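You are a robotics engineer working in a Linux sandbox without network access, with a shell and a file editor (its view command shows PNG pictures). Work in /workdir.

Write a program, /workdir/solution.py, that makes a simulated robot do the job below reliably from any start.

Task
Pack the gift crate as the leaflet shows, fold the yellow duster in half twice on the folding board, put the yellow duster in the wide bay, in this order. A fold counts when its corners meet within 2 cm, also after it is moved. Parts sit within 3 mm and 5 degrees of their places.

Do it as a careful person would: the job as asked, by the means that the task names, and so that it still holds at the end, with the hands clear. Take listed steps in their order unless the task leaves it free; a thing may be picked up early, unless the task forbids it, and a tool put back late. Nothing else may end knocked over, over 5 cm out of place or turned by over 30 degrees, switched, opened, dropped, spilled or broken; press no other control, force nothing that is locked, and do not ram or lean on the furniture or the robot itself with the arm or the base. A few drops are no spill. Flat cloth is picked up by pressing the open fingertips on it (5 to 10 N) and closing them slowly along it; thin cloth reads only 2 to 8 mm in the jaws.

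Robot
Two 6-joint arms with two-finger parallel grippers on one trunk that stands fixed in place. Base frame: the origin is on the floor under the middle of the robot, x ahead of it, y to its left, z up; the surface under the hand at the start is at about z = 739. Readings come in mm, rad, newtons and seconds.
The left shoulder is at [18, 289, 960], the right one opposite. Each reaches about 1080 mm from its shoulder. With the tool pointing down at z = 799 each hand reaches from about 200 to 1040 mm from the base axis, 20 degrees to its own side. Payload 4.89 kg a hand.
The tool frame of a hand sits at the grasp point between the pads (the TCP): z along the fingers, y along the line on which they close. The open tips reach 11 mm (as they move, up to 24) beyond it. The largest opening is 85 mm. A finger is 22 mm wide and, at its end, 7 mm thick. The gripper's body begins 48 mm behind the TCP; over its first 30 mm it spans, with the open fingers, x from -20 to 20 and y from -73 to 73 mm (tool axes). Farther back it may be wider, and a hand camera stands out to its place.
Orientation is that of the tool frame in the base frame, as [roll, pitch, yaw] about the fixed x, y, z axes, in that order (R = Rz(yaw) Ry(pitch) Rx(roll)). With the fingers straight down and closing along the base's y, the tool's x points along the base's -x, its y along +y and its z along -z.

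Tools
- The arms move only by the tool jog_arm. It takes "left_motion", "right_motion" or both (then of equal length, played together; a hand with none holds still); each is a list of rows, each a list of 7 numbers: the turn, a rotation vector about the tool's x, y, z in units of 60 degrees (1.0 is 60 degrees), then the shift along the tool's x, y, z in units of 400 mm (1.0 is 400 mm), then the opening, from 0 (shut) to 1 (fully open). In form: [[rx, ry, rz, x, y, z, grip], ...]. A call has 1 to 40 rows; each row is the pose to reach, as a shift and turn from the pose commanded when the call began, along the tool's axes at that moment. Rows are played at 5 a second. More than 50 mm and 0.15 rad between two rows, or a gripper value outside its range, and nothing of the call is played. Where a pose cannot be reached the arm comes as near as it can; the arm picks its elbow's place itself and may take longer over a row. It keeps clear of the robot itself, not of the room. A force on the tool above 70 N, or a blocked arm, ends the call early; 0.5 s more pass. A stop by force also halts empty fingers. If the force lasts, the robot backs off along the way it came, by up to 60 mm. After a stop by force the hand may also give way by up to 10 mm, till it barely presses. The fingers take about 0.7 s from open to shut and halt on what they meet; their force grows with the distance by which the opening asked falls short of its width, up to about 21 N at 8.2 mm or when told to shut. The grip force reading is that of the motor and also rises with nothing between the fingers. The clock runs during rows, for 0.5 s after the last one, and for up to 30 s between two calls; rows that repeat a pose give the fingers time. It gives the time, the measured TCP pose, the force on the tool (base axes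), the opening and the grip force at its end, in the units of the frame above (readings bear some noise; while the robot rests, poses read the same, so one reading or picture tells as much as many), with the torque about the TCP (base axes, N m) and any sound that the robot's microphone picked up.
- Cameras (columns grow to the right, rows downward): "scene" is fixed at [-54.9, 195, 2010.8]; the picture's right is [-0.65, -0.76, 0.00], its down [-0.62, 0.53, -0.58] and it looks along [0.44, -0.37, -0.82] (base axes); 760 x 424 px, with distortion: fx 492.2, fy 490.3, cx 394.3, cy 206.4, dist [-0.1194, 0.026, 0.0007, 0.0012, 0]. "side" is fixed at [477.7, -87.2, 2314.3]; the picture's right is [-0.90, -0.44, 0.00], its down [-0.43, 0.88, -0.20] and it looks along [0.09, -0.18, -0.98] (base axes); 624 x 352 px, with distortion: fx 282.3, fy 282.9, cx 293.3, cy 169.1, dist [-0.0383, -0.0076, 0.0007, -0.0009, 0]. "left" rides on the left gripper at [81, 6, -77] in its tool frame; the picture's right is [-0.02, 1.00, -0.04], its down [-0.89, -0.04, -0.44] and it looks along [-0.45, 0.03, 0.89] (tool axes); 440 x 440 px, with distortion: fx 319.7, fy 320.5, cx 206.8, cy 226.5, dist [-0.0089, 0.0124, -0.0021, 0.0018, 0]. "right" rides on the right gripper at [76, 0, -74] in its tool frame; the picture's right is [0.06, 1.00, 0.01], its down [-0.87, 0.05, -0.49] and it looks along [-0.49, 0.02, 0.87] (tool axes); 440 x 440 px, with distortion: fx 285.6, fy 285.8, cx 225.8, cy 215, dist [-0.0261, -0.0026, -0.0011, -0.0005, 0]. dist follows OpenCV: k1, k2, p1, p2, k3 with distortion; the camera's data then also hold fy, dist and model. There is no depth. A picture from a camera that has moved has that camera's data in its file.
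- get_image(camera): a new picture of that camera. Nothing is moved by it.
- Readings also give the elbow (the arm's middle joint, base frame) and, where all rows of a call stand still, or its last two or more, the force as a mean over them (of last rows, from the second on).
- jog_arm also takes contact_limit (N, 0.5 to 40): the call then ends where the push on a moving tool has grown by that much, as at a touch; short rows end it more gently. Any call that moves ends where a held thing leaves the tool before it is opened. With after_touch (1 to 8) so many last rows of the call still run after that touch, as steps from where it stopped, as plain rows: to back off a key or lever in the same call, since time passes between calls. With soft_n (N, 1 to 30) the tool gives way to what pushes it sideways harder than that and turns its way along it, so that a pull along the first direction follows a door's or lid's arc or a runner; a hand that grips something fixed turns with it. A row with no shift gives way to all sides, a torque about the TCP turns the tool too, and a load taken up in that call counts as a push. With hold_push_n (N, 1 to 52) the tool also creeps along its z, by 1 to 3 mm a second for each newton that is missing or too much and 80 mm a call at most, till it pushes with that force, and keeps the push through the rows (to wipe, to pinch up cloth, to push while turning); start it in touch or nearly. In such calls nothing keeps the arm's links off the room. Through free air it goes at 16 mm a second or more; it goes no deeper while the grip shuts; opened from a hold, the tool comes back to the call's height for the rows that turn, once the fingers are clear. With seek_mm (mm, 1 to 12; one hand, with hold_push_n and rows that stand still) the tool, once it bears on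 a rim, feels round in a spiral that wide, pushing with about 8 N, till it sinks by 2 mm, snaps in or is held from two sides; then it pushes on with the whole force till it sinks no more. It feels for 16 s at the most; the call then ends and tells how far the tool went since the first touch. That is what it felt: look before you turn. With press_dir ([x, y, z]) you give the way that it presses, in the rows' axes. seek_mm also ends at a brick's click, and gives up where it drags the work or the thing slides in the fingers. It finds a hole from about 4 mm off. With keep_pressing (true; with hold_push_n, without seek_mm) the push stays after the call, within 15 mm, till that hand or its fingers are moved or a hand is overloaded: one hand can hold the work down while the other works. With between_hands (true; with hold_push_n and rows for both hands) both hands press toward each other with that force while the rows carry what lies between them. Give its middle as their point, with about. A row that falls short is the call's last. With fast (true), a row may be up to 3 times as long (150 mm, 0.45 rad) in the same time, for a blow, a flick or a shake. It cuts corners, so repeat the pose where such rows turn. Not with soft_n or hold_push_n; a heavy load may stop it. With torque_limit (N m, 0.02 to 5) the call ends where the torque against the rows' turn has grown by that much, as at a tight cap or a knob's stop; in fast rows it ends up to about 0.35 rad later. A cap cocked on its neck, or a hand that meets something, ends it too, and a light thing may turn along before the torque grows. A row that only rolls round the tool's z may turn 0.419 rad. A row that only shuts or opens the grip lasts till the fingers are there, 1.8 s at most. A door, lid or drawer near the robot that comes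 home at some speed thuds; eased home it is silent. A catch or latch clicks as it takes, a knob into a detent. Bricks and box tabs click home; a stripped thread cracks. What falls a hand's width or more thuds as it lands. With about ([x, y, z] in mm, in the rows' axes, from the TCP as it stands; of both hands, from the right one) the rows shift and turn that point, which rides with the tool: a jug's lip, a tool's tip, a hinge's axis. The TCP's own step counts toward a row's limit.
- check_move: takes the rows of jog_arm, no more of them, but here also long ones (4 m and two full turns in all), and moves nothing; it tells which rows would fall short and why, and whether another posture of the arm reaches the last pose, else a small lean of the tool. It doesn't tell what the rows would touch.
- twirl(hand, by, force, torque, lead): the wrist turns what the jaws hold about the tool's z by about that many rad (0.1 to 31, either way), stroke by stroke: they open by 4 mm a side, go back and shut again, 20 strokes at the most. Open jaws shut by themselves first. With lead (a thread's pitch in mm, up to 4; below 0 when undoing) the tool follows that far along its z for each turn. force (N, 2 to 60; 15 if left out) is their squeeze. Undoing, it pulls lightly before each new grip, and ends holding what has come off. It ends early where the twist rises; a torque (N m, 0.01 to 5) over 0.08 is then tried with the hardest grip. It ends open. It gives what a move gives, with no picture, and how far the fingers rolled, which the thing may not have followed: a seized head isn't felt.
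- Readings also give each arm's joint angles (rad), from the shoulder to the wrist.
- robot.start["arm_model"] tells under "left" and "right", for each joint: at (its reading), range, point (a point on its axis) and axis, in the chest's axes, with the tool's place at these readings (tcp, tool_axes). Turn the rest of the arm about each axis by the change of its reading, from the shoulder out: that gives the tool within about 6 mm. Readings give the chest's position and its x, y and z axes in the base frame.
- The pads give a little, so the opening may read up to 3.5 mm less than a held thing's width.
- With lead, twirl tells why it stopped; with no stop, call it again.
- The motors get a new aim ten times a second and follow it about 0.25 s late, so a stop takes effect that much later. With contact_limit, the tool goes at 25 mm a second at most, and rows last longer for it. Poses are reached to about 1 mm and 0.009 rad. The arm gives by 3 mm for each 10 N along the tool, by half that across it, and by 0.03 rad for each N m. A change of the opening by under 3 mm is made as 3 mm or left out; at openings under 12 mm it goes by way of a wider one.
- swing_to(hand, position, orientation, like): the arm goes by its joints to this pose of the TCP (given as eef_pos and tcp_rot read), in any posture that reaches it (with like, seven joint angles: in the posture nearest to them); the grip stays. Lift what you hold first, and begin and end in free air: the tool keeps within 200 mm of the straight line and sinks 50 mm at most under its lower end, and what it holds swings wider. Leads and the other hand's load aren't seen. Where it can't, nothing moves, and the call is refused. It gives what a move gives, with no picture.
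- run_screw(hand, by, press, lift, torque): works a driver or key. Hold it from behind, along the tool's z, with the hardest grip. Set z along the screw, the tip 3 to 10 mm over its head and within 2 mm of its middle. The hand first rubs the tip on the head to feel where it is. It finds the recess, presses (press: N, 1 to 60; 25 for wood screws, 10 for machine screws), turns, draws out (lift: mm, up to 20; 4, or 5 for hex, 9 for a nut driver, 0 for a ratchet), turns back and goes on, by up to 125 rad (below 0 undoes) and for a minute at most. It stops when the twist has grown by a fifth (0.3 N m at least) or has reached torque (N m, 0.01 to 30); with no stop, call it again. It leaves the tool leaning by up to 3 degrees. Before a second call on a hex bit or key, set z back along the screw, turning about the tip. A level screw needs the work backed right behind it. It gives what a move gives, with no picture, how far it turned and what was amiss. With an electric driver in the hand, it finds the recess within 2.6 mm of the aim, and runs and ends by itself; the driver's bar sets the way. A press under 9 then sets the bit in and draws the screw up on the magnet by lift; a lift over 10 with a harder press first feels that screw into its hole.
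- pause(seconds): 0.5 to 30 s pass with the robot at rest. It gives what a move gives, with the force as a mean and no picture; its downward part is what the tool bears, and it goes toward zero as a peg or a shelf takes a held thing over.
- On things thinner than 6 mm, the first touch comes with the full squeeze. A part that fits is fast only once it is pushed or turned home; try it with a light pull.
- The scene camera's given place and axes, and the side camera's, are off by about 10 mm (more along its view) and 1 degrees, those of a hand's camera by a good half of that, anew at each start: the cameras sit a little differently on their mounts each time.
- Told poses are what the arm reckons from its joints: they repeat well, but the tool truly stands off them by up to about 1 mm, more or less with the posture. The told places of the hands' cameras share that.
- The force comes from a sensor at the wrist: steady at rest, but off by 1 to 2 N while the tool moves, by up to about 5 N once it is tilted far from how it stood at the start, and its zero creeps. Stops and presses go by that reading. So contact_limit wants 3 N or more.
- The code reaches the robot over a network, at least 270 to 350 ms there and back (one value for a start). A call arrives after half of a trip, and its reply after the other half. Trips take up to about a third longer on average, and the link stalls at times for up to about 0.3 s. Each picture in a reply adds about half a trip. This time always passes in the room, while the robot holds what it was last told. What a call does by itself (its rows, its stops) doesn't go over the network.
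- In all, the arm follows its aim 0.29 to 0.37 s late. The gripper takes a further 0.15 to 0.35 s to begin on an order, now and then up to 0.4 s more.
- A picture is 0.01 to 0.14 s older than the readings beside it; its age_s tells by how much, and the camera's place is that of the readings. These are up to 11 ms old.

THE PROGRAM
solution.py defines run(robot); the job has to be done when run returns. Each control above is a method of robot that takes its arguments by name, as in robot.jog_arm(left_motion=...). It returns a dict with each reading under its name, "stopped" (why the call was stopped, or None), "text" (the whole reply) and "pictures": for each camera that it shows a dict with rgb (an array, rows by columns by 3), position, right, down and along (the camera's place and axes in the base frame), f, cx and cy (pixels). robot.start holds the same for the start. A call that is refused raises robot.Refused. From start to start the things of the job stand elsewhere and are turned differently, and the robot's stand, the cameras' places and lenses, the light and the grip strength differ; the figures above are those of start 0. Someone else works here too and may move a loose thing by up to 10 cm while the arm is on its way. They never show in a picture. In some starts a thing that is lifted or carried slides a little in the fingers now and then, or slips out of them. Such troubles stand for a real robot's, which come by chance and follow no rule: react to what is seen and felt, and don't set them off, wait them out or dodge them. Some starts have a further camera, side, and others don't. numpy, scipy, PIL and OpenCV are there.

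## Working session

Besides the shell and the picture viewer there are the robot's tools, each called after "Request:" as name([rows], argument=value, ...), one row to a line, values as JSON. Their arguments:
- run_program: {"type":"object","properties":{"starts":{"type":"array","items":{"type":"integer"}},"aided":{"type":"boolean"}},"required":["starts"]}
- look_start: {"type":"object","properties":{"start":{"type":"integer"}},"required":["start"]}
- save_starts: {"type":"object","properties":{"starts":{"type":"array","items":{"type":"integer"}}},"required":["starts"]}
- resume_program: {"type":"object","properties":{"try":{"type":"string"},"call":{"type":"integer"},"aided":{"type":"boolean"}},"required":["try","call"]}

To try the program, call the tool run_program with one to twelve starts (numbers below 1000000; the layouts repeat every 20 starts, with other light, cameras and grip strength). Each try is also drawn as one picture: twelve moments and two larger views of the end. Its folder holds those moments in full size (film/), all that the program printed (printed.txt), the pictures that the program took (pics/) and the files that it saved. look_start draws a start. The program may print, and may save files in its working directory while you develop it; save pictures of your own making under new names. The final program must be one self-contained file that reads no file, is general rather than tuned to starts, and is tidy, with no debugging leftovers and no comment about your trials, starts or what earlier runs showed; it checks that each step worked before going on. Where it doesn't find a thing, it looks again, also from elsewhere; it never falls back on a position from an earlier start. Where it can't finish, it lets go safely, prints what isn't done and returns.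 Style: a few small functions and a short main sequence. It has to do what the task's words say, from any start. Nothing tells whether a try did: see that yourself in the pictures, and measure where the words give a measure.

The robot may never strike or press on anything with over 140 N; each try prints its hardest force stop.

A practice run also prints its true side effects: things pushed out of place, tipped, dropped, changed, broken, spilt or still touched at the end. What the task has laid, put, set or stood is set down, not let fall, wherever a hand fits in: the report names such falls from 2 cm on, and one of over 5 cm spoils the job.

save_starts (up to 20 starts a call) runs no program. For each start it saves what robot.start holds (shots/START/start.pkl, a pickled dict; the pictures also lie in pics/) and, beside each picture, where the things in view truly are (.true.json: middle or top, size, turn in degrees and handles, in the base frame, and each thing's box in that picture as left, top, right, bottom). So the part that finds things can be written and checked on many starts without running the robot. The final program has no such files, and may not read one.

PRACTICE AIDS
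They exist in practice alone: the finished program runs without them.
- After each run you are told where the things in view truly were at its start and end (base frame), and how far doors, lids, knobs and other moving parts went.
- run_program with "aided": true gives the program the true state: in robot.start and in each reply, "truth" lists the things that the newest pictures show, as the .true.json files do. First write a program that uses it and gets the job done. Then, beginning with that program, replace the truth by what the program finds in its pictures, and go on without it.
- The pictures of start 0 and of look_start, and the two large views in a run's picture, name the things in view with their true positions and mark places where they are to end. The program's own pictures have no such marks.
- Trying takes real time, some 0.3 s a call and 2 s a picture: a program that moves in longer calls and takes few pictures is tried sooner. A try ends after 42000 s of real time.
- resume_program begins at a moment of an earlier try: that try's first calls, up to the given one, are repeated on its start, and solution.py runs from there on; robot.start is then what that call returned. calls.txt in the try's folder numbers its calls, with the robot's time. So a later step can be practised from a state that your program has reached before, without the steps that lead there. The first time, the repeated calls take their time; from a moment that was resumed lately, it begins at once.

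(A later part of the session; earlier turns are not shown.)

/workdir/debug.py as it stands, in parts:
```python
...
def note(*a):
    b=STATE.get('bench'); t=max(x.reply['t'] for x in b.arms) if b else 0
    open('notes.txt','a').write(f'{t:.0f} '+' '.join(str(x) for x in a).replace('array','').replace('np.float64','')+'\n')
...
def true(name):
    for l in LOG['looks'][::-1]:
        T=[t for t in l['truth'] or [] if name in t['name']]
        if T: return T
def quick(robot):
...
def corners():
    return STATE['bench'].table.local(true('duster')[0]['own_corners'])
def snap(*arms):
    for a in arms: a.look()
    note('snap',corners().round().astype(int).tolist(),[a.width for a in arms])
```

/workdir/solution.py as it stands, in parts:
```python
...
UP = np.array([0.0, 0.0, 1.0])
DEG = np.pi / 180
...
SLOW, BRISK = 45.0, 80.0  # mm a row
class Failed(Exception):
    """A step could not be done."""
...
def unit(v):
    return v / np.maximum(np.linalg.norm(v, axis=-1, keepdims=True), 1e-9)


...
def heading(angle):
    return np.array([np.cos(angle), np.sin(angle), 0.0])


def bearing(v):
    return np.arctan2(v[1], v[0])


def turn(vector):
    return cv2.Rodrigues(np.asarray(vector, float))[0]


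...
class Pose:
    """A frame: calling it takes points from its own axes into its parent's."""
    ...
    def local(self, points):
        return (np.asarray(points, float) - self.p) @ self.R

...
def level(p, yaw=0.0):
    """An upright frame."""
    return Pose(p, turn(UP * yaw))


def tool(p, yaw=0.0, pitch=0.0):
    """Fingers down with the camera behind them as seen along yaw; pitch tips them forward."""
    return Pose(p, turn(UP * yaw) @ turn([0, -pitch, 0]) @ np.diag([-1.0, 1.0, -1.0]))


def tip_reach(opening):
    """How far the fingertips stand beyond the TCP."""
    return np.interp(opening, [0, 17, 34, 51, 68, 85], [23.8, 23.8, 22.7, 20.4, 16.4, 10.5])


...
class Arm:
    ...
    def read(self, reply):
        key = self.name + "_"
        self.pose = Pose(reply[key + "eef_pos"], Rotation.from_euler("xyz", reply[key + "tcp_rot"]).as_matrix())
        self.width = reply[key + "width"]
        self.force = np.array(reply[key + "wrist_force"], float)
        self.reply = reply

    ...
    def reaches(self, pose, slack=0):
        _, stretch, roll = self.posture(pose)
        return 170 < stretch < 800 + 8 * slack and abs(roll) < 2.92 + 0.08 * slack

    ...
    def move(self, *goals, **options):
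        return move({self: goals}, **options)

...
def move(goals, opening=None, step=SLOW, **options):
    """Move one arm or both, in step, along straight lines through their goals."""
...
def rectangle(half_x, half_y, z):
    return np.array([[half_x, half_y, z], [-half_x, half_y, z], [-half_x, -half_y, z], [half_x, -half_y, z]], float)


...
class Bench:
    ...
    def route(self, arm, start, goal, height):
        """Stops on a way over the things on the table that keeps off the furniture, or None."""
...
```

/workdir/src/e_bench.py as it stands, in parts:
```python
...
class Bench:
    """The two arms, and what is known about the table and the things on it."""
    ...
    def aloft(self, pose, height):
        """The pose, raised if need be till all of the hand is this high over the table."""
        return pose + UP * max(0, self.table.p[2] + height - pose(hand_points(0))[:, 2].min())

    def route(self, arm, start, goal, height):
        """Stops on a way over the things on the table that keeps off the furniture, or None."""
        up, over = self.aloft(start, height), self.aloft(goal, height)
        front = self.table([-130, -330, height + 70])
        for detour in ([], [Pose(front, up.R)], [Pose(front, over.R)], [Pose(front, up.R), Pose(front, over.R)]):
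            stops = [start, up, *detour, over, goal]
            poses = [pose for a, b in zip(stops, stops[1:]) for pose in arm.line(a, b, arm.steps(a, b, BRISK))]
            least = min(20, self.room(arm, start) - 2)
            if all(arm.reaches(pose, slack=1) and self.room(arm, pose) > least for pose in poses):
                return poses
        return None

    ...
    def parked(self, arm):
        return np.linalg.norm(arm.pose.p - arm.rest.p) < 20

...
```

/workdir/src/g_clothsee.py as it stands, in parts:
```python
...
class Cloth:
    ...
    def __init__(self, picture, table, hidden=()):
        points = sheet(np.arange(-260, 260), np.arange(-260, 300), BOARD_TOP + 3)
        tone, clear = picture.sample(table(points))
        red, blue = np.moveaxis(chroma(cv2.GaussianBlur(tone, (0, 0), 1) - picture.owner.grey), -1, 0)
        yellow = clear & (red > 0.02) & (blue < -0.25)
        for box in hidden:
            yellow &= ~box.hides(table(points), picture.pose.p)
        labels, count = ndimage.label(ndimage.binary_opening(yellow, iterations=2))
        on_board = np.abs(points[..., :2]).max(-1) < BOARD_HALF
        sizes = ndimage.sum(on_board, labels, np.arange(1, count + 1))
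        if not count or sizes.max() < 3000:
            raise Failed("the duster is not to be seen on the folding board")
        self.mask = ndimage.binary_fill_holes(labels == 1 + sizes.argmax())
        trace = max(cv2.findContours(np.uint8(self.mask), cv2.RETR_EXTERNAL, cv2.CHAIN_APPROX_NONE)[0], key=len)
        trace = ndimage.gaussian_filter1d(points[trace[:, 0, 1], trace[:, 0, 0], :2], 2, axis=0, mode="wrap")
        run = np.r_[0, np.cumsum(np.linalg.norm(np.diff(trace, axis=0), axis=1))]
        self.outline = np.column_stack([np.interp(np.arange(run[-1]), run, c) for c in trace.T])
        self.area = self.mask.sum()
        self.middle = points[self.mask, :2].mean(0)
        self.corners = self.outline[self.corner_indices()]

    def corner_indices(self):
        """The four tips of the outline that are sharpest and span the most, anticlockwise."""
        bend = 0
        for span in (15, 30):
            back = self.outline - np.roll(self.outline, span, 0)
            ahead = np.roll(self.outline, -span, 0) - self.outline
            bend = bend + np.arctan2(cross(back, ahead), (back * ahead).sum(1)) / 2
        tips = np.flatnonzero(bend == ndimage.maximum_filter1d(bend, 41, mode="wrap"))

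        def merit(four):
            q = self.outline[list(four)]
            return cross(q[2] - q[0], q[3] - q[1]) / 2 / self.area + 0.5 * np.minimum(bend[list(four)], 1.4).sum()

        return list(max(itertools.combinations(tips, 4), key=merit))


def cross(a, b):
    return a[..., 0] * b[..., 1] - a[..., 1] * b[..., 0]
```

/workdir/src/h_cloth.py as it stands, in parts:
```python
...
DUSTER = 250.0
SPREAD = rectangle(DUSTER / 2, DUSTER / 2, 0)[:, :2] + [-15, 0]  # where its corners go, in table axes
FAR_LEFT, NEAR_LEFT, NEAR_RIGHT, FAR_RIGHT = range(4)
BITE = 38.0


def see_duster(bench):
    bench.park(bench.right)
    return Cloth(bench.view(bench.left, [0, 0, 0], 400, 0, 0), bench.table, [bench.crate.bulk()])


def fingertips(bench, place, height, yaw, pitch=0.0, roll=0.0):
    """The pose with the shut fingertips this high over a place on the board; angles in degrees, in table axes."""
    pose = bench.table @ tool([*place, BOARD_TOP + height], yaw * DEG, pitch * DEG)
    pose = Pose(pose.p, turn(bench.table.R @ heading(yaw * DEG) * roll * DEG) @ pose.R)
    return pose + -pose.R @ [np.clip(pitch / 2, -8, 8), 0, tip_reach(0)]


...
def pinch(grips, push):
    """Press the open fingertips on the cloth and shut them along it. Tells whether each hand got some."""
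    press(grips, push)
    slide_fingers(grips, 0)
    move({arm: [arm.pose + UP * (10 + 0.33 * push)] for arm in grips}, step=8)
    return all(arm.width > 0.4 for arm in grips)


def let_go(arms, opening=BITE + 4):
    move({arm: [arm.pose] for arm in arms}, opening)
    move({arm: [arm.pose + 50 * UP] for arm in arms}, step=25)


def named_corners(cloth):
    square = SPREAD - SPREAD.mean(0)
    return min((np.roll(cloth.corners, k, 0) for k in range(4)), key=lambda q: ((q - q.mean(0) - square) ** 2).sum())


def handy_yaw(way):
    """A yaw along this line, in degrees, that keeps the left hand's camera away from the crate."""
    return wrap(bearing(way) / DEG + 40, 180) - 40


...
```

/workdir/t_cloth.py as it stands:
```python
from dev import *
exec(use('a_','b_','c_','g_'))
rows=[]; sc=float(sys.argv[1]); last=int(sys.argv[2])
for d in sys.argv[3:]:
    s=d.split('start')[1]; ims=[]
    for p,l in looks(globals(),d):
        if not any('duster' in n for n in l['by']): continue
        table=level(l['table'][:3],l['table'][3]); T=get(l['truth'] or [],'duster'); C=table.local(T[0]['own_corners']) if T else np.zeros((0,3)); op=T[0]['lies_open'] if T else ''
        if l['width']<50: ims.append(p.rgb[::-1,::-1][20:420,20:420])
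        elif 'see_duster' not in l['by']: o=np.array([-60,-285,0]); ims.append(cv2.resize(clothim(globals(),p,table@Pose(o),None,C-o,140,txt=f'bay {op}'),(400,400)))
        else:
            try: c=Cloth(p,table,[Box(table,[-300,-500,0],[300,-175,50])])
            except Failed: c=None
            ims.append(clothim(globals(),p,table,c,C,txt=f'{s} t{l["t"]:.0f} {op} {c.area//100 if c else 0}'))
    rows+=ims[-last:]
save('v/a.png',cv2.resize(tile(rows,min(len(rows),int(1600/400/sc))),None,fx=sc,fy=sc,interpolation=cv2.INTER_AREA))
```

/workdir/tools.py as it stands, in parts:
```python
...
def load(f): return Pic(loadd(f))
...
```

```bash
cd /workdir
python3 - <<'E'
p='src/g_clothsee.py'; s=open(p).read()
s=s.replace("""        self.corners = self.outline[self.corner_indices()]
""","""        self.corners = self.outline[self.corner_indices()]
        self.points, self.depth = points[..., :2], ndimage.distance_transform_edt(self.mask)

    def foothold(self, target, yaw, margin=8):
        \"\"\"The place nearest to the target where both open fingertips stand well on the cloth.\"\"\"
        finger = np.round(heading((yaw + 90) * DEG)[:2] * BITE / 2).astype(int)
        depth = np.minimum(np.roll(self.depth, finger, (0, 1)), np.roll(self.depth, -finger, (0, 1)))
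        places = self.points[np.minimum(depth, self.depth) >= margin]
        return places[np.linalg.norm(places - target, axis=1).argmin()]
""")
open(p,'w').write(s)
p='src/h_cloth.py'; s=open(p).read()
s=s[:s.index('def handy_yaw')].replace("BITE = 38.0","BITE = 38.0\nPINCH_PITCH = 22  # an upright hand chatters when it presses close to its own shoulder").replace("yaw, pitch=0.0, roll=0.0","yaw, pitch=PINCH_PITCH, roll=0.0")+'''def within_reach(arm, pose, axis=None):
    """The pose, leant about its fingertips toward the arm's shoulder as far as is needed to get there."""
    tip = pose([8, 0, tip_reach(0)])
    axis = unit(np.cross(tip - arm.base, UP)) if axis is None else axis
    for angle in np.arange(0, 56) * DEG:
        lean = turn(axis * angle)
        leant = Pose(tip + lean @ (pose.p - tip), lean @ pose.R)
        if arm.reaches(leant):
            return leant
    raise Failed(f"the duster lies out of the {arm.name} hand's reach")


def take(bench, places, yaw, push=8, bite=BITE):
    """Pinch the duster with one hand or both."""
    grips = {arm: fingertips(bench, place, 0, yaw) for arm, place in places.items()}
    grips = {arm: within_reach(arm, pose + 40 * UP, -pose.R[:, 1]) + -40 * UP for arm, pose in grips.items()}
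    for arm, pose in grips.items():
        way = bench.route(arm, arm.pose, pose + 40 * UP, 115 if arm is bench.right else 60)
        if way is None or arm.move(*way, opening=bite, step=BRISK + 0.01):
            raise Failed(f"the {arm.name} hand does not get to the duster")
    held = pinch(grips, push)
    note("take", [(p.round(), a.width) for a, p in places.items()])
    return held


def carry_together(bench, *stages, **options):
    """Take both hands through stages of: the place between them, their height, half their distance, their yaw."""
    def pose(arm, middle, height, half, yaw):
        place = np.add(middle, arm.side * half * heading((yaw + 90) * DEG)[:2])
        return within_reach(arm, fingertips(bench, place, height, yaw))

    return move({arm: [pose(arm, *stage) for stage in stages] for arm in bench.arms}, **options)


def pull_corner(bench, cloth, which):
    """Drag a corner of the heap out to its place."""
    arm, tip = bench.left, named_corners(cloth)[which]
    yaw = min((-35, -18, 0, 18), key=lambda yaw: np.linalg.norm(cloth.foothold(tip, yaw, 6) - tip) + 0.1 * abs(yaw))
    place, out = cloth.foothold(tip, yaw, 6), unit(SPREAD[which] - SPREAD.mean(0))
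    goal = SPREAD[which] - max(np.linalg.norm(place - tip), 32) * out
    if take(bench, {arm: place}, yaw, 6):
        arm.move(fingertips(bench, place, 45, yaw), fingertips(bench, goal - 25 * out, 40, yaw),
                 fingertips(bench, goal, 3, yaw), step=25)
    let_go([arm])


def hang_out(bench, cloth):
    """Lift the duster by its near corners and draw them apart. Returns half their distance, or None."""
    left, right = named_corners(cloth)[[NEAR_LEFT, NEAR_RIGHT]]
    yaw = np.clip(bearing(left - right) / DEG - 90, -20, 20)
    left, right = cloth.foothold(left, yaw), cloth.foothold(right, yaw)
    middle, half = (left + right) / 2, np.linalg.norm(left - right) / 2
    if half < 78 or not take(bench, {bench.left: left, bench.right: right}, yaw):
        return None
    half = max(half - BITE / 2, 70)
    carry_together(bench, (middle, 60, half, yaw), ([-60, 0], 160, half, 0), ([-60, 0], 290, half, 0), step=30)
    carry_together(bench, ([-60, 0], 290, DUSTER / 2, 0), step=4, contact_limit=3)
    half = np.linalg.norm(bench.left.pose([8, 0, 24]) - bench.right.pose([8, 0, 24])) / 2 - 3
    note("stretch", half, bench.left.width, bench.right.width, bench.left.force, bench.right.force)
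    return half
'''
open(p,'w').write(s)
E
cat > ex9.py <<'E'

def run(robot):
    b=quick(robot); L,R=b.arms; V=STATE['s']%2
    cloth=see_duster(b); waiting=[0,1,2,3] if V else [1,2]
    for rnd in range(2):
        for stage in 'AB':
            while waiting:
                gaps=np.linalg.norm(named_corners(cloth)-SPREAD,axis=1); k=max(waiting,key=lambda k:gaps[k]+(1000 if k in(0,3) else 0)); waiting.remove(k)
                if gaps[k]>(50 if stage=='A' else 70): pull_corner(b,cloth,k); cloth=see_duster(b)
            half=hang_out(b,cloth); waiting=[1,2]
            if half:
                snap(L,R)
                if stage=='A': carry_together(b,([-200,0],265,half,0),([-150,0],235,half,0),([-20,0],110,half,0),([0,0],25,half,0),step=20)
                else: carry_together(b,([130,0],262,half,0),([70,0],225,half,0),([-80,0],65,half,0),([-135,0],3,half,0),step=20)
            let_go(b.arms); cloth=see_duster(b); note(stage,cloth.area,true('duster')[0]['lies_open'])
E
cat src/*.py debug.py ex9.py > solution.py
```

```text
(no output)
```

Request:
run_program(starts=[0,1,2,7,10,13], aided=true)

```text
start 0: the program ran to its end; ended at 207 s after 97 calls; force stops 0; side effects: none; picture: runs/018_start0/film.png
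truly, at the start (base frame, mm): long pale divider middle [762.0, -275.0, 763.0], turned -96.0 degrees; short dark divider middle [695.0, -268.0, 763.0], turned -96.0 degrees; long pale divider middle [797.0, -271.0, 763.0], turned -97.0 degrees; short dark divider middle [727.0, -279.0, 763.0], turned -98.0 degrees; name board middle [661.0, -264.0, 763.0], turned -96.0 degrees; feed bottle middle [501.0, -171.0, 782.0], turned 104.0 degrees; twine spool middle [476.0, -328.0, 770.0], turned -69.0 degrees; oil bottle middle [625.0, -371.0, 782.0], turned 167.0 degrees; seedling pot middle [588.0, -196.0, 770.0], turned 156.0 degrees; wax jar middle [718.0, -384.0, 769.0], turned -3.0 degrees; seedling pot middle [526.0, -274.0, 770.0], turned 149.0 degrees; yellow duster middle [656.0, 206.0, 759.0], its own corners [[726.0, 296.0, 768.0], [745.0, 225.0, 744.0], [578.0, 151.0, 744.0], [647.0, 267.0, 749.0]], 32% lying open; folding board top [682.0, 247.0, 744.0], turned -96.0 degrees; wide bay top [579.0, -21.0, 744.0], turned -107.0 degrees; gift crate middle [634.0, -38.0, 762.0], turned -107.0 degrees
truly, at the end (base frame, mm): long pale divider middle [762.0, -275.0, 763.0], turned -96.0 degrees; short dark divider middle [695.0, -268.0, 763.0], turned -96.0 degrees; long pale divider middle [797.0, -271.0, 763.0], turned -97.0 degrees; short dark divider middle [727.0, -279.0, 763.0], turned -98.0 degrees; name board middle [661.0, -264.0, 763.0], turned -96.0 degrees; feed bottle middle [501.0, -171.0, 782.0], turned 104.0 degrees; twine spool middle [476.0, -328.0, 770.0], turned -69.0 degrees; oil bottle middle [625.0, -371.0, 782.0], turned 167.0 degrees; seedling pot middle [588.0, -196.0, 770.0], turned 156.0 degrees; wax jar middle [718.0, -384.0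, 769.0], turned -3.0 degrees; seedling pot middle [526.0, -274.0, 770.0], turned 149.0 degrees; yellow duster middle [657.0, 249.0, 748.0], its own corners [[551.0, 380.0, 744.0], [532.0, 152.0, 744.0], [770.0, 106.0, 744.0], [785.0, 358.0, 748.0]], 85% lying open; folding board top [682.0, 247.0, 744.0], turned -96.0 degrees; wide bay top [579.0, -21.0, 744.0], turned -107.0 degrees; gift crate middle [634.0, -38.0, 762.0], turned -107.0 degrees

start 1: the program ran to its end; ended at 146 s after 75 calls; force stops 0; side effects: none; picture: runs/018_start1/film.png
truly, at the start (base frame, mm): long pale divider middle [660.0, -335.0, 758.0], turned 84.0 degrees; short dark divider middle [696.0, -339.0, 758.0], turned -96.0 degrees; long pale divider middle [802.0, -350.0, 758.0], turned -96.0 degrees; short dark divider middle [732.0, -340.0, 758.0], turned -96.0 degrees; name board middle [765.0, -360.0, 758.0], turned 85.0 degrees; feed bottle middle [448.0, -367.0, 778.0], turned 140.0 degrees; twine spool middle [586.0, -232.0, 765.0], turned 16.0 degrees; oil bottle middle [496.0, -266.0, 778.0], turned -174.0 degrees; seedling pot middle [570.0, -386.0, 765.0], turned 165.0 degrees; wax jar middle [691.0, -457.0, 764.0], turned -82.0 degrees; seedling pot middle [563.0, -304.0, 765.0], turned -123.0 degrees; yellow duster middle [664.0, 200.0, 754.0], its own corners [[719.0, 267.0, 738.0], [750.0, 199.0, 753.0], [563.0, 125.0, 738.0], [652.0, 275.0, 750.0]], 32% lying open; folding board top [681.0, 175.0, 737.0], turned -96.0 degrees; wide bay top [586.0, -89.0, 738.0], turned -96.0 degrees; gift crate middle [646.0, -96.0, 757.0], turned -96.0 degrees
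truly, at the end (base frame, mm): long pale divider middle [660.0, -335.0, 758.0], turned 84.0 degrees; short dark divider middle [696.0, -339.0, 758.0], turned -96.0 degrees; long pale divider middle [802.0, -350.0, 758.0], turned -96.0 degrees; short dark divider middle [732.0, -340.0, 758.0], turned -96.0 degrees; name board middle [765.0, -360.0, 758.0], turned 85.0 degrees; feed bottle middle [448.0, -367.0, 778.0], turned 140.0 degrees; twine spool middle [586.0, -232.0, 765.0], turned 16.0 degrees; oil bottle middle [496.0, -266.0, 778.0], turned -174.0 degrees; seedling pot middle [570.0, -386.0, 765.0], turned 165.0 degrees; wax jar middle [691.0, -457.0, 764.0], turned -82.0 degrees; seedling pot middle [563.0, -304.0, 765.0], turned -123.0 degrees; yellow duster middle [665.0, 194.0, 744.0], its own corners [[791.0, 314.0, 738.0], [781.0, 90.0, 738.0], [542.0, 141.0, 738.0], [556.0, 310.0, 743.0]], 72% lying open; folding board top [681.0, 175.0, 737.0], turned -96.0 degrees; wide bay top [586.0, -89.0, 738.0], turned -96.0 degrees; gift crate middle [646.0, -96.0, 757.0], turned -96.0 degrees

start 2: the program crashed; ended at 7 s after 5 calls; force stops 0; side effects: none; picture: runs/018_start2/film.png
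truly, at the start (base frame, mm): long pale divider middle [713.0, 52.0, 764.0], turned -77.0 degrees; short dark divider middle [648.0, 41.0, 764.0], turned -76.0 degrees; long pale divider middle [746.0, 60.0, 764.0], turned -77.0 degrees; short dark divider middle [683.0, 36.0, 764.0], turned -77.0 degrees; name board middle [614.0, 38.0, 764.0], turned -74.0 degrees; feed bottle middle [501.0, 56.0, 783.0], turned -84.0 degrees; twine spool middle [497.0, -128.0, 771.0], turned -44.0 degrees; oil bottle middle [430.0, 38.0, 783.0], turned 61.0 degrees; seedling pot middle [576.0, -70.0, 771.0], turned -84.0 degrees; wax jar middle [527.0, -1.0, 770.0], turned 102.0 degrees; seedling pot middle [448.0, -63.0, 771.0], turned -60.0 degrees; yellow duster middle [439.0, 507.0, 761.0], its own corners [[501.0, 590.0, 759.0], [524.0, 527.0, 752.0], [342.0, 417.0, 746.0], [409.0, 580.0, 754.0]], 34% lying open; folding board top [462.0, 516.0, 745.0], turned -77.0 degrees; wide bay top [468.0, 241.0, 746.0], turned -83.0 degrees; gift crate middle [524.0, 248.0, 763.0], turned -83.0 degrees; wooden pot middle [888.0, -220.0, 1208.0], turned -74.0 degrees
truly, at the end (base frame, mm): long pale divider middle [713.0, 52.0, 764.0], turned -77.0 degrees; short dark divider middle [648.0, 41.0, 764.0], turned -76.0 degrees; long pale divider middle [746.0, 60.0, 764.0], turned -77.0 degrees; short dark divider middle [683.0, 36.0, 764.0], turned -77.0 degrees; name board middle [614.0, 38.0, 764.0], turned -74.0 degrees; feed bottle middle [501.0, 56.0, 783.0], turned -84.0 degrees; twine spool middle [497.0, -128.0, 771.0], turned -44.0 degrees; oil bottle middle [430.0, 38.0, 783.0], turned 61.0 degrees; seedling pot middle [576.0, -70.0, 771.0], turned -84.0 degrees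; wax jar middle [527.0, -1.0, 770.0], turned 102.0 degrees; seedling pot middle [448.0, -63.0, 771.0], turned -60.0 degrees; yellow duster middle [439.0, 507.0, 761.0], its own corners [[501.0, 590.0, 759.0], [524.0, 527.0, 752.0], [342.0, 417.0, 746.0], [409.0, 580.0, 754.0]], 34% lying open; folding board top [462.0, 516.0, 745.0], turned -77.0 degrees; wide bay top [468.0, 241.0, 746.0], turned -83.0 degrees; gift crate middle [524.0, 248.0, 763.0], turned -83.0 degrees; leaflet middle [842.0, 306.0, 881.0], turned -84.0 degrees
Traceback (most recent call last):
  File "solution.py", line 824, in run
    if gaps[k]>(50 if stage=='A' else 70): pull_corner(b,cloth,k); cloth=see_duster(b)
                                           ~~~~~~~~~~~^^^^^^^^^^^
  File "solution.py", line 744, in pull_corner
    if take(bench, {arm: place}, yaw, 6):
       ~~~~^^^^^^^^^^^^^^^^^^^^^^^^^^^^^
  File "solution.py", line 719, in take
    grips = {arm: within_reach(arm, pose + 40 * UP, -pose.R[:, 1]) + -40 * UP for arm, pose in grips.items()}
                  ~~~~~~~~~~~~^^^^^^^^^^^^^^^^^^^^^^^^^^^^^^^^^^^^
  File "solution.py", line 713, in within_reach
    raise Failed(f"the duster lies out of the {arm.name} hand's reach")
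<run_path>.Failed: the duster lies out of the left hand's reach

start 7: the program crashed; ended at 105 s after 50 calls; force stops 0; side effects: none; picture: runs/018_start7/film.png
truly, at the start (base frame, mm): long pale divider middle [770.0, -377.0, 766.0], turned 78.0 degrees; short dark divider middle [665.0, -366.0, 766.0], turned -102.0 degrees; long pale divider middle [699.0, -373.0, 766.0], turned 78.0 degrees; short dark divider middle [733.0, -380.0, 766.0], turned -102.0 degrees; name board middle [630.0, -359.0, 766.0], turned -102.0 degrees; feed bottle middle [655.0, -491.0, 786.0], turned 158.0 degrees; twine spool middle [542.0, -248.0, 774.0], turned -96.0 degrees; oil bottle middle [476.0, -232.0, 786.0], turned -6.0 degrees; seedling pot middle [534.0, -441.0, 774.0], turned -53.0 degrees; wax jar middle [463.0, -428.0, 773.0], turned -40.0 degrees; seedling pot middle [523.0, -338.0, 774.0], turned 73.0 degrees; yellow duster middle [725.0, 117.0, 763.0], its own corners [[823.0, 183.0, 763.0], [829.0, 118.0, 747.0], [613.0, 49.0, 747.0], [670.0, 205.0, 747.0]], 37% lying open; folding board top [702.0, 147.0, 746.0], turned -102.0 degrees; wide bay top [575.0, -99.0, 747.0], turned -103.0 degrees; gift crate middle [633.0, -112.0, 765.0], turned -103.0 degrees; wooden pot middle [774.0, -700.0, 1211.0], turned -100.0 degrees
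truly, at the end (base frame, mm): long pale divider middle [770.0, -377.0, 766.0], turned 78.0 degrees; short dark divider middle [665.0, -366.0, 766.0], turned -102.0 degrees; long pale divider middle [699.0, -373.0, 766.0], turned 78.0 degrees; short dark divider middle [733.0, -380.0, 766.0], turned -102.0 degrees; name board middle [630.0, -359.0, 766.0], turned -102.0 degrees; feed bottle middle [655.0, -491.0, 786.0], turned 158.0 degrees; twine spool middle [542.0, -248.0, 774.0], turned -96.0 degrees; oil bottle middle [476.0, -232.0, 786.0], turned -6.0 degrees; seedling pot middle [534.0, -441.0, 774.0], turned -53.0 degrees; wax jar middle [463.0, -428.0, 773.0], turned -40.0 degrees; seedling pot middle [523.0, -338.0, 774.0], turned 73.0 degrees; yellow duster middle [673.0, 160.0, 758.0], its own corners [[807.0, 192.0, 755.0], [765.0, 61.0, 757.0], [579.0, 149.0, 747.0], [624.0, 298.0, 747.0]], 60% lying open; folding board top [702.0, 147.0, 746.0], turned -102.0 degrees; wide bay top [575.0, -99.0, 747.0], turned -103.0 degrees; gift crate middle [633.0, -112.0, 765.0], turned -103.0 degrees
Traceback (most recent call last):
  File "solution.py", line 830, in run
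    let_go(b.arms); cloth=see_duster(b); note(stage,cloth.area,true('duster')[0]['lies_open'])
                          ~~~~~~~~~~^^^
  File "solution.py", line 656, in see_duster
    return Cloth(bench.view(bench.left, [0, 0, 0], 400, 0, 0), bench.table, [bench.crate.bulk()])
  File "solution.py", line 598, in __init__
    tone, clear = picture.sample(table(points))
                  ^^^^^^^^^^^^^^
AttributeError: 'NoneType' object has no attribute 'sample'

start 10: the program ran to its end; ended at 102 s after 55 calls; force stops 0; side effects: none; picture: runs/018_start10/film.png
truly, at the start (base frame, mm): long pale divider middle [532.0, -216.0, 764.0], turned 81.0 degrees; short dark divider middle [568.0, -222.0, 764.0], turned -99.0 degrees; long pale divider middle [677.0, -239.0, 764.0], turned -99.0 degrees; short dark divider middle [604.0, -227.0, 764.0], turned -99.0 degrees; name board middle [643.0, -220.0, 764.0], turned 79.0 degrees; feed bottle middle [402.0, -130.0, 785.0], turned -2.0 degrees; twine spool middle [503.0, -115.0, 772.0], turned 140.0 degrees; oil bottle middle [508.0, -338.0, 785.0], turned -96.0 degrees; seedling pot middle [574.0, -341.0, 771.0], turned 100.0 degrees; wax jar middle [459.0, -165.0, 771.0], turned 77.0 degrees; seedling pot middle [367.0, -243.0, 771.0], turned 83.0 degrees; yellow duster middle [582.0, 302.0, 760.0], its own corners [[636.0, 367.0, 743.0], [676.0, 305.0, 747.0], [487.0, 250.0, 743.0], [546.0, 374.0, 743.0]], 30% lying open; wide bay top [458.0, 22.0, 743.0], turned -97.0 degrees; wooden pot middle [695.0, -550.0, 1207.0], turned -97.0 degrees; gift crate middle [520.0, 14.0, 763.0], turned -97.0 degrees; leaflet middle [822.0, -36.0, 862.0], turned -98.0 degrees
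truly, at the end (base frame, mm): long pale divider middle [532.0, -216.0, 764.0], turned 81.0 degrees; short dark divider middle [568.0, -222.0, 764.0], turned -99.0 degrees; long pale divider middle [677.0, -239.0, 764.0], turned -99.0 degrees; short dark divider middle [604.0, -227.0, 764.0], turned -99.0 degrees; name board middle [643.0, -220.0, 764.0], turned 79.0 degrees; feed bottle middle [402.0, -130.0, 785.0], turned -2.0 degrees; twine spool middle [503.0, -115.0, 772.0], turned 140.0 degrees; oil bottle middle [508.0, -338.0, 785.0], turned -96.0 degrees; seedling pot middle [574.0, -341.0, 771.0], turned 100.0 degrees; wax jar middle [459.0, -165.0, 771.0], turned 77.0 degrees; seedling pot middle [367.0, -243.0, 771.0], turned 83.0 degrees; yellow duster middle [554.0, 294.0, 759.0], its own corners [[631.0, 370.0, 754.0], [668.0, 279.0, 743.0], [461.0, 230.0, 743.0], [449.0, 395.0, 743.0]], 48% lying open; folding board top [582.0, 292.0, 742.0], turned -99.0 degrees; wide bay top [458.0, 22.0, 743.0], turned -97.0 degrees; wooden pot middle [695.0, -550.0, 1207.0], turned -97.0 degrees; gift crate middle [520.0, 14.0, 763.0], turned -97.0 degrees

start 13: the program ran to its end; ended at 147 s after 65 calls; force stops 0; side effects: none; picture: runs/018_start13/film.png
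truly, at the start (base frame, mm): long pale divider middle [829.0, 63.0, 772.0], turned -77.0 degrees; short dark divider middle [761.0, 48.0, 772.0], turned -77.0 degrees; long pale divider middle [727.0, 40.0, 772.0], turned 103.0 degrees; short dark divider middle [795.0, 56.0, 772.0], turned -77.0 degrees; name board middle [863.0, 71.0, 772.0], turned 103.0 degrees; feed bottle middle [584.0, -3.0, 792.0], turned 75.0 degrees; twine spool middle [658.0, -40.0, 780.0], turned 153.0 degrees; oil bottle middle [597.0, -100.0, 792.0], turned 27.0 degrees; seedling pot middle [533.0, -33.0, 779.0], turned -76.0 degrees; wax jar middle [559.0, 80.0, 779.0], turned -110.0 degrees; seedling pot middle [660.0, 96.0, 779.0], turned 20.0 degrees; yellow duster middle [571.0, 527.0, 769.0], its own corners [[622.0, 634.0, 770.0], [665.0, 566.0, 757.0], [501.0, 420.0, 753.0], [473.0, 575.0, 753.0]], 37% lying open; wide bay top [562.0, 227.0, 753.0], turned -79.0 degrees; gift crate middle [621.0, 238.0, 771.0], turned -79.0 degrees
truly, at the end (base frame, mm): long pale divider middle [829.0, 63.0, 772.0], turned -77.0 degrees; short dark divider middle [761.0, 48.0, 772.0], turned -77.0 degrees; long pale divider middle [727.0, 40.0, 772.0], turned 103.0 degrees; short dark divider middle [795.0, 56.0, 772.0], turned -77.0 degrees; name board middle [863.0, 71.0, 772.0], turned 103.0 degrees; feed bottle middle [584.0, -3.0, 792.0], turned 75.0 degrees; twine spool middle [658.0, -40.0, 780.0], turned 153.0 degrees; oil bottle middle [597.0, -100.0, 792.0], turned 27.0 degrees; seedling pot middle [533.0, -33.0, 779.0], turned -76.0 degrees; wax jar middle [559.0, 80.0, 779.0], turned -110.0 degrees; seedling pot middle [660.0, 96.0, 779.0], turned 20.0 degrees; yellow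 duster middle [572.0, 548.0, 758.0], its own corners [[666.0, 665.0, 760.0], [720.0, 479.0, 753.0], [472.0, 458.0, 753.0], [444.0, 629.0, 753.0]], 70% lying open; folding board top [583.0, 531.0, 752.0], turned -77.0 degrees; wide bay top [562.0, 227.0, 753.0], turned -79.0 degrees; gift crate middle [621.0, 238.0, 771.0], turned -79.0 degrees
```

```bash
cd /workdir; for d in runs/018*; do echo $d; cut -c1-140 $d/notes.txt | grep -v "take \[([^)]*), [^)]*)\]$"; done; python3 t_cloth.py .36 11 runs/018*
```

```text
runs/018_start0
53 A 45536 0.62
60 B 45491 0.62
125 take [(([-117.,   57.]), 2.9), (([-123., -106.]), 8.4)]
130 stretch 74.49588725761868 2.9 2.1 [-1.6 -3.5 -2. ] [-0.2  2.9  0.4]
130 snap [[-115, 141, 133], [-22, -49, 70], [-70, -94, 298], [-44, 105, 318]] [2.9, 2.1]
145 A 40555 0.56
185 take [(([-132.,   99.]), 2.9), (([-125.,  -98.]), 2.1)]
190 stretch 90.83204158763535 2.1 2.1 [-1.1 -2.9 -1.4] [0.1 2.4 0.3]
190 snap [[-67, 102, 268], [-61, -103, 286], [-12, -133, 98], [-34, 114, 97]] [2.1, 2.1]
206 B 62799 0.85
runs/018_start1
103 A 51706 0.72
111 B 51736 0.72
138 A 51803 0.72
145 B 51762 0.72
runs/018_start10
55 A 27369 0.39
86 B 34694 0.48
94 A 34630 0.48
102 B 34668 0.48
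runs/018_start13
66 !! left stopped in row 2 (right hand): the held thing left the tool; the commanded pose is now the measured one [-0.9   1.3  -3.84] pinch
66 !! right stopped in row 2 (right hand): the held thing left the tool; the commanded pose is now the measured one [ 0.8  -1.5  -5.24] pinc
66 take [(([-96.,  89.]), 1.5), (([-107.,  -88.]), 0.0)]
75 A 47591 0.66
98 !! left stopped in row 2 (right hand): the held thing left the tool; the commanded pose is now the measured one [ 0.   -0.1  -3.34] pinch
98 !! right stopped in row 2 (right hand): the held thing left the tool; the commanded pose is now the measured one [ 0.5  -1.1  -6.64] pinc
98 take [(([-103.,   91.]), 1.5), (([-107.,  -78.]), 0.0)]
108 B 49020 0.69
130 take [(([-103.,   98.]), 1.5), (([-115.,  -62.]), 0.0)]
139 A 50435 0.7
146 B 50521 0.7
runs/018_start2
runs/018_start7cut: runs/018_start2/notes.txt: No such file or directory
```

```bash
cd /workdir
for s in 1 10 7 13; do grep take runs/018_start$s/notes.txt | cut -c1-60 | tr '\n' ' ' | tr -d '()[]' ; echo; done
```

```text
22 take 51., 43., 1.6 43 take  93., -13., 1.6 67 take -83., 107., 2.1 88 take -150.,  -38., 10.8 122 take -138.,   54., 2.1 
20 take -95.,  -1., 2.6 40 take -139.,   62., 0.0 69 take -147.,   42., 1.6 
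20 take 104.,   6., 11.6 42 take  97., -81., 2.0 63 take  -39., -101., 1.7 89 take -144.,   50., 1.7 
18 take 68., 27., 2.0 37 take 107., -17., 1.5 66 !! left stopped in row 2 right hand: the held thing lef 66 !! right stopped in row 2 right hand: the held thing le 66 take -96.,  89., 1.5, -107.,  -88., 0.0 98 !! left stopped in row 2 right hand: the held thing lef 98 !! right stopped in row 2 right hand: the held thing le 98 take -103.,   91., 1.5, -107.,  -78., 0.0 130 take -103.,   98., 1.5, -115.,  -62., 0.0 
```

View /workdir/v/a.png

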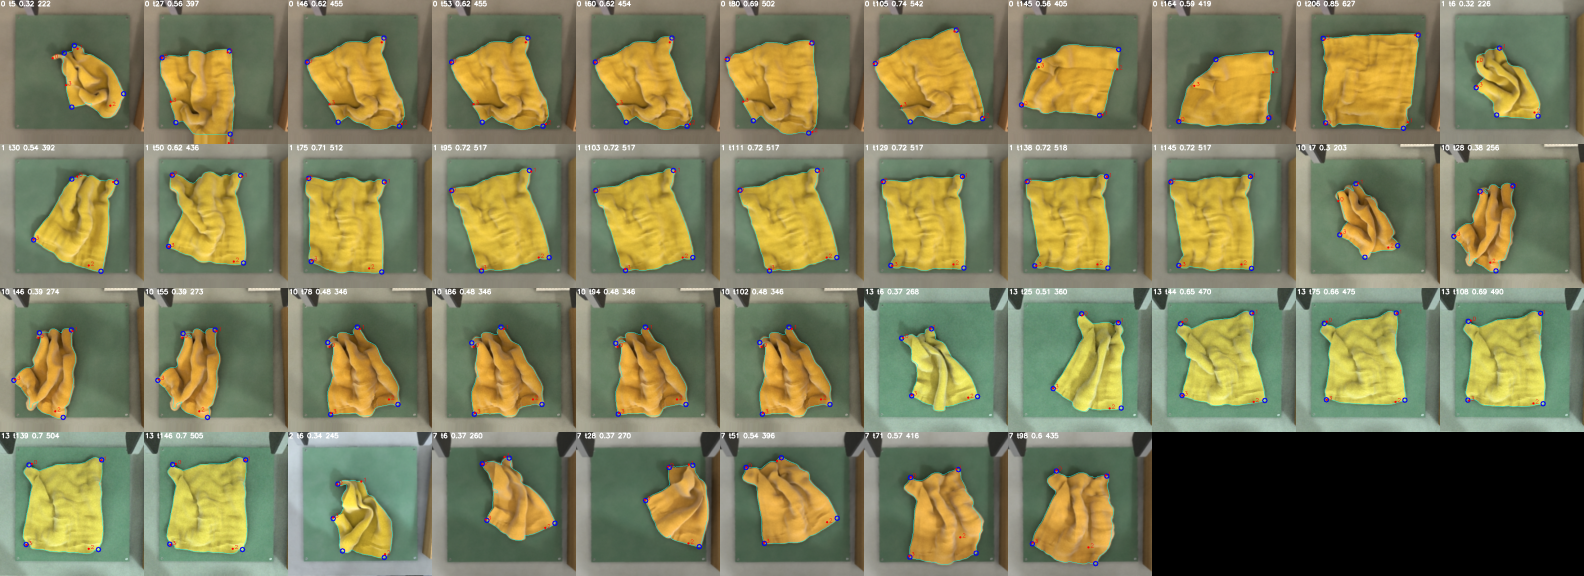

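```bash
cd /workdir && python3 - <<'E'
p='src/g_clothsee.py'; s=open(p).read()
s=s.replace("        self.corners = self.outline[self.corner_indices()]\n","""        square = rectangle(1, 1, 0)[:, :2]
        self.tips = max((np.roll(self.corner_indices(), k) for k in range(4)), key=lambda i: (self.outline[i] * square).sum())
        self.corners = self.outline[self.tips]
""").replace("def foothold(self, target, yaw, margin=8):","def foothold(self, target, yaw, bite, margin=9):").replace("BITE / 2","bite / 2")
s=s.replace("    def corner_indices(self):",'''    def quad(self):
        """The corners of the four straight lines that fit its sides best."""
        lines = []
        for a, b in zip(self.tips, np.roll(self.tips, -1)):
            side = np.roll(self.outline, -a, 0)[:(b - a) % len(self.outline)]
            dx, dy, x, y = cv2.fitLine(np.float32(side[len(side) // 10:-len(side) // 10]), cv2.DIST_HUBER, 0, 0.01, 0.01).ravel()
            lines.append([-dy, dx, dy * x - dx * y])
        meets = np.cross(np.roll(lines, 1, 0), lines)
        return meets[:, :2] / (meets[:, 2:] + 1e-9)

    def corner_indices(self):''')
s+='''

def sides(quad):
    return np.linalg.norm(np.roll(quad, -1, 0) - quad, axis=1)
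'''
open(p,'w').write(s)
p='src/h_cloth.py'; s=open(p).read()
s=s[:s.index('def named_corners')]+s[s.index('def within_reach'):s.index('def take(')].replace("tip = pose([8, 0, tip_reach(0)])","tip = pose([0, 0, tip_reach(0)])")
s=s.replace("def fingertips(bench, place, height, yaw, pitch=PINCH_PITCH, roll=0.0):","def fingertips(bench, arm, place, height, yaw, roll=0.0, pitch=PINCH_PITCH):").replace("    pose = bench.table @ tool([*place","    pitch = -arm.side * pitch\n    pose = bench.table @ tool([*place")
s+='''def take(bench, places, yaw, push, bite=BITE, pitch=PINCH_PITCH):
    """Pinch the duster with one hand or both."""
    grips = {arm: fingertips(bench, arm, place, 0, yaw, 0, pitch) for arm, place in places.items()}
    grips = {arm: within_reach(arm, pose + 40 * UP, -pose.R[:, 1]) + -40 * UP for arm, pose in grips.items()}
    for arm, pose in grips.items():
        way = bench.route(arm, arm.pose, pose + 40 * UP, 115 if bench.parked(arm) else 30)
        if way is None or arm.move(*way, opening=bite, step=BRISK + 0.01):
            raise Failed(f"the {arm.name} hand does not get to the duster")
    held = pinch(grips, push)
    note("take", push, [(*p.round().astype(int).tolist(), a.width) for a, p in places.items()])
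    return held


def carry(bench, offsets, *stages, step=20, **options):
    """Move the hands as one through stages of place, height, yaw and more; offsets are theirs from that place."""
    def pose(arm, place, height, yaw, *more):
        place = place + turn(UP * yaw * DEG)[:2, :2] @ offsets[arm]
        return within_reach(arm, fingertips(bench, arm, place, height, yaw, *more))

    return move({arm: [pose(arm, *stage) for stage in stages] for arm in offsets}, step=step, **options)


def pull_corner(bench, cloth, which, effort):
    """Drag a corner of the heap out to its place."""
    arm, tip = bench.left, cloth.corners[which]
    yaw = min((-35, -18, 0, 18), key=lambda yaw: np.linalg.norm(cloth.foothold(tip, yaw, BITE) - tip) + 0.1 * abs(yaw))
    place, out = cloth.foothold(tip, yaw, BITE), unit(SPREAD[which] - SPREAD.mean(0))
    goal = SPREAD[which] - max(np.linalg.norm(place - tip), 32) * out
    if take(bench, {arm: place}, yaw, 10 + 6 * effort):
        carry(bench, {arm: [0, 0]}, (place, 45, yaw), (goal - 25 * out, 40, yaw), (goal, 3, yaw), step=25)
    let_go([arm])


def abreast(bench, half):
    return {arm: [0, arm.side * half] for arm in bench.arms}


def hang_out(bench, cloth, effort):
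    """Lift the duster by its near corners and draw them apart. Returns the hands' offsets and the edge's length."""
    ends, bite = cloth.corners[[NEAR_LEFT, NEAR_RIGHT]], BITE + 6 * effort
    yaw = np.clip(bearing(ends[0] - ends[1]) / DEG - 90, -20, 20)
    left, right = (cloth.foothold(end, yaw, bite, 9 + 3 * effort) for end in ends)
    middle, half = (left + right) / 2, np.linalg.norm(left - right) / 2
    if half < 58 or not take(bench, {bench.left: left, bench.right: right}, yaw, 12 + 7 * effort, bite):
        return None, 0
    half = max(half - bite / 2, 54)
    carry(bench, abreast(bench, half), (middle, 60, yaw), ([-60, 0], 160, 0), ([-60, 0], 290, 0), step=30)
    carry(bench, abreast(bench, DUSTER / 2), ([-60, 0], 290, 0), step=4, contact_limit=3)
    span = np.linalg.norm(bench.left.pose([-8, 0, 24]) - bench.right.pose([8, 0, 24]))
    note("stretch", round(span), "grips", round(np.linalg.norm(left - right)), "ends", round(np.linalg.norm(ends[0] - ends[1])), bite, corners().round().astype(int).tolist())
    return abreast(bench, span / 2 - 3), span + np.linalg.norm(ends[0] - ends[1]) - np.linalg.norm(left - right)


def is_flat(cloth):
    quad = cloth.quad()
    lengths = sides(quad)
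    note("flat?", cloth.area, lengths.round(), np.linalg.norm(quad - cloth.corners, axis=1).round(), true("duster")[0]["lies_open"])
    return lengths.min() > max(0.92 * lengths.max(), 232) and np.linalg.norm(quad - cloth.corners, axis=1).max() < 22


def spread(bench):
    cloth, waiting, effort, turned = see_duster(bench), [FAR_LEFT, FAR_RIGHT, NEAR_LEFT, NEAR_RIGHT], 0, False
    for _ in range(7):
        for which in waiting:
            if np.linalg.norm(cloth.corners[which] - SPREAD[which]) > 60 and sides(cloth.corners)[NEAR_LEFT] < 215:
                pull_corner(bench, cloth, which, effort)
                cloth = see_duster(bench)
        hands, edge = hang_out(bench, cloth, effort)
        if hands and (turned or edge > 236):
            carry(bench, hands, ([135, 0], 262, 0), ([70, 0], 215, 0), ([-80, 0], 60, 0), ([-140, 0], 3, 0))
            turned = False
        elif hands:
            carry(bench, hands, ([-210, 0], 262, 0), ([-150, 0], 220, 0), ([-20, 0], 100, 0), ([5, 0], 30, 0))
            turned = True
        effort = 0 if hands else min(effort + 1, 2)
        let_go([arm for arm in bench.arms if arm.opening == 0])
        cloth, waiting = see_duster(bench), [NEAR_LEFT, NEAR_RIGHT]
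        if is_flat(cloth):
            return cloth
    raise Failed("the duster does not come to lie flat")


def midline(quad, shift, inset):
    """Places at the far and the near end of the line that halves the cloth, and that line's yaw."""
    far, near = quad[[FAR_LEFT, FAR_RIGHT]].mean(0), quad[[NEAR_LEFT, NEAR_RIGHT]].mean(0)
    along = unit(far - near)
    aside = shift * np.array([-along[1], along[0]])
    return far - inset * along + aside, near + inset * along + aside, bearing(along) / DEG


def first_fold(bench, cloth, push, roll):
    far, near, yaw = midline(cloth.quad(), 0, 13)
    middle, half = (far + near) / 2, np.linalg.norm(far - near) / 2
    if take(bench, {bench.left: far, bench.right: near}, yaw, push):
        hands = {arm: [arm.side * half, 0] for arm in bench.arms}
        carry(bench, hands, (middle, 150, yaw), ([110, 0], 150, 90, 0, 0), ([110, 0], 150, 90, 0, 0))
        note("hang1", corners().round().astype(int).tolist())
        carry(bench, hands, ([100, 0], 122, 90, 0, 0), ([10, 0], 85, 90, -roll, 0), ([-80, 0], 40, 90, -roll, 0), ([-145, 0], 5, 90, -roll, 0), step=15)
    let_go(bench.arms, 16)


def second_fold(bench, cloth, push, roll, two):
    far, near, yaw = midline(cloth.quad(), 0, 12)
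    middle, half = (far + near) / 2, max(np.linalg.norm(far - near) / 2, 46)
    hands = {arm: [arm.side * half, 0] for arm in bench.arms} if two else {bench.left: [6, 0]}
    places = {arm: middle + heading(yaw * DEG)[:2] * offset[0] for arm, offset in hands.items()}
    pitch = 30 if two else 22
    if take(bench, places, yaw, push, 46, pitch):
        carry(bench, hands, (middle, 165, yaw, 0, pitch), ([-75, 120], 165, 0, 0, pitch), ([-75, 120], 165, 0, 0, pitch))
        note("hang2", corners().round().astype(int).tolist())
        carry(bench, hands, ([-75, 110], 125, 0, 0, pitch), ([-75, 20], 85, 0, roll, pitch), ([-75, -60], 42, 0, roll, pitch), ([-75, -115], 8, 0, roll, pitch), step=15)
    let_go(hands, 20)
'''
open(p,'w').write(s)
p='src/e_bench.py'; s=open(p).read()
s=s.replace("up, over = self.aloft(start, height), self.aloft(goal, height)","up, over = (within_reach(arm, self.aloft(pose, height)) for pose in (start, goal))")
open(p,'w').write(s)
p='debug.py'; s=open(p).read()
s=s.replace("""    return STATE['bench'].table.local(true('duster')[0]['own_corners'])""","""    b=STATE['bench']; T=[t for t in max((a.reply for a in b.arms),key=lambda r:r['t']).get('truth') or [] if 'duster' in t['name']] or true('duster')
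    return b.table.local(T[0]['own_corners'])""")
s+='''def gaps():
    c=corners(); return [int(np.linalg.norm(c[i]-c[j])) for i,j in((0,1),(2,3),(1,2),(3,0),(0,2),(1,3))],c.round().astype(int).tolist()
'''
open(p,'w').write(s)
E
cat > ex9.py <<'E'

def run(robot):
    b=quick(robot); L,R=b.arms; s=STATE['s']
    for rnd in range(2):
        cloth=spread(b); k=s+rnd; roll=(0,25)[k//2%2]
        first_fold(b,cloth,18,roll); cloth=see_duster(b); note('FOLD1',roll,*gaps())
        second_fold(b,cloth,27,roll,k%2); cloth=see_duster(b); note('FOLD2',k%2,roll,*gaps())
        if rnd==1: break
        p=cloth.foothold(cloth.corners[FAR_LEFT],0,BITE)
        take(b,{L:p},0,4); carry(b,{L:[0,0]},(p,150,0),([-150,-60],380,0),([-100,-40],300,0),([60,30],60,0),([70,35],20,0),step=30); let_go([L])
E
cat src/*.py debug.py ex9.py > solution.py; python3 -c "
exec(open('solution.py').read())
import pickle
class Rb: start=pickle.load(open('shots/0/start.pkl','rb'))
b=Bench(Rb); b.table=level([0,0,0]); print(fingertips(b,b.left,[0,0],0,90,-25,0).R[:,2],fingertips(b,b.left,[0,0],0,0,25,0).R[:,2])"
```

```text
[ 0.42 -0.   -0.91] [ 0.    0.42 -0.91]
```

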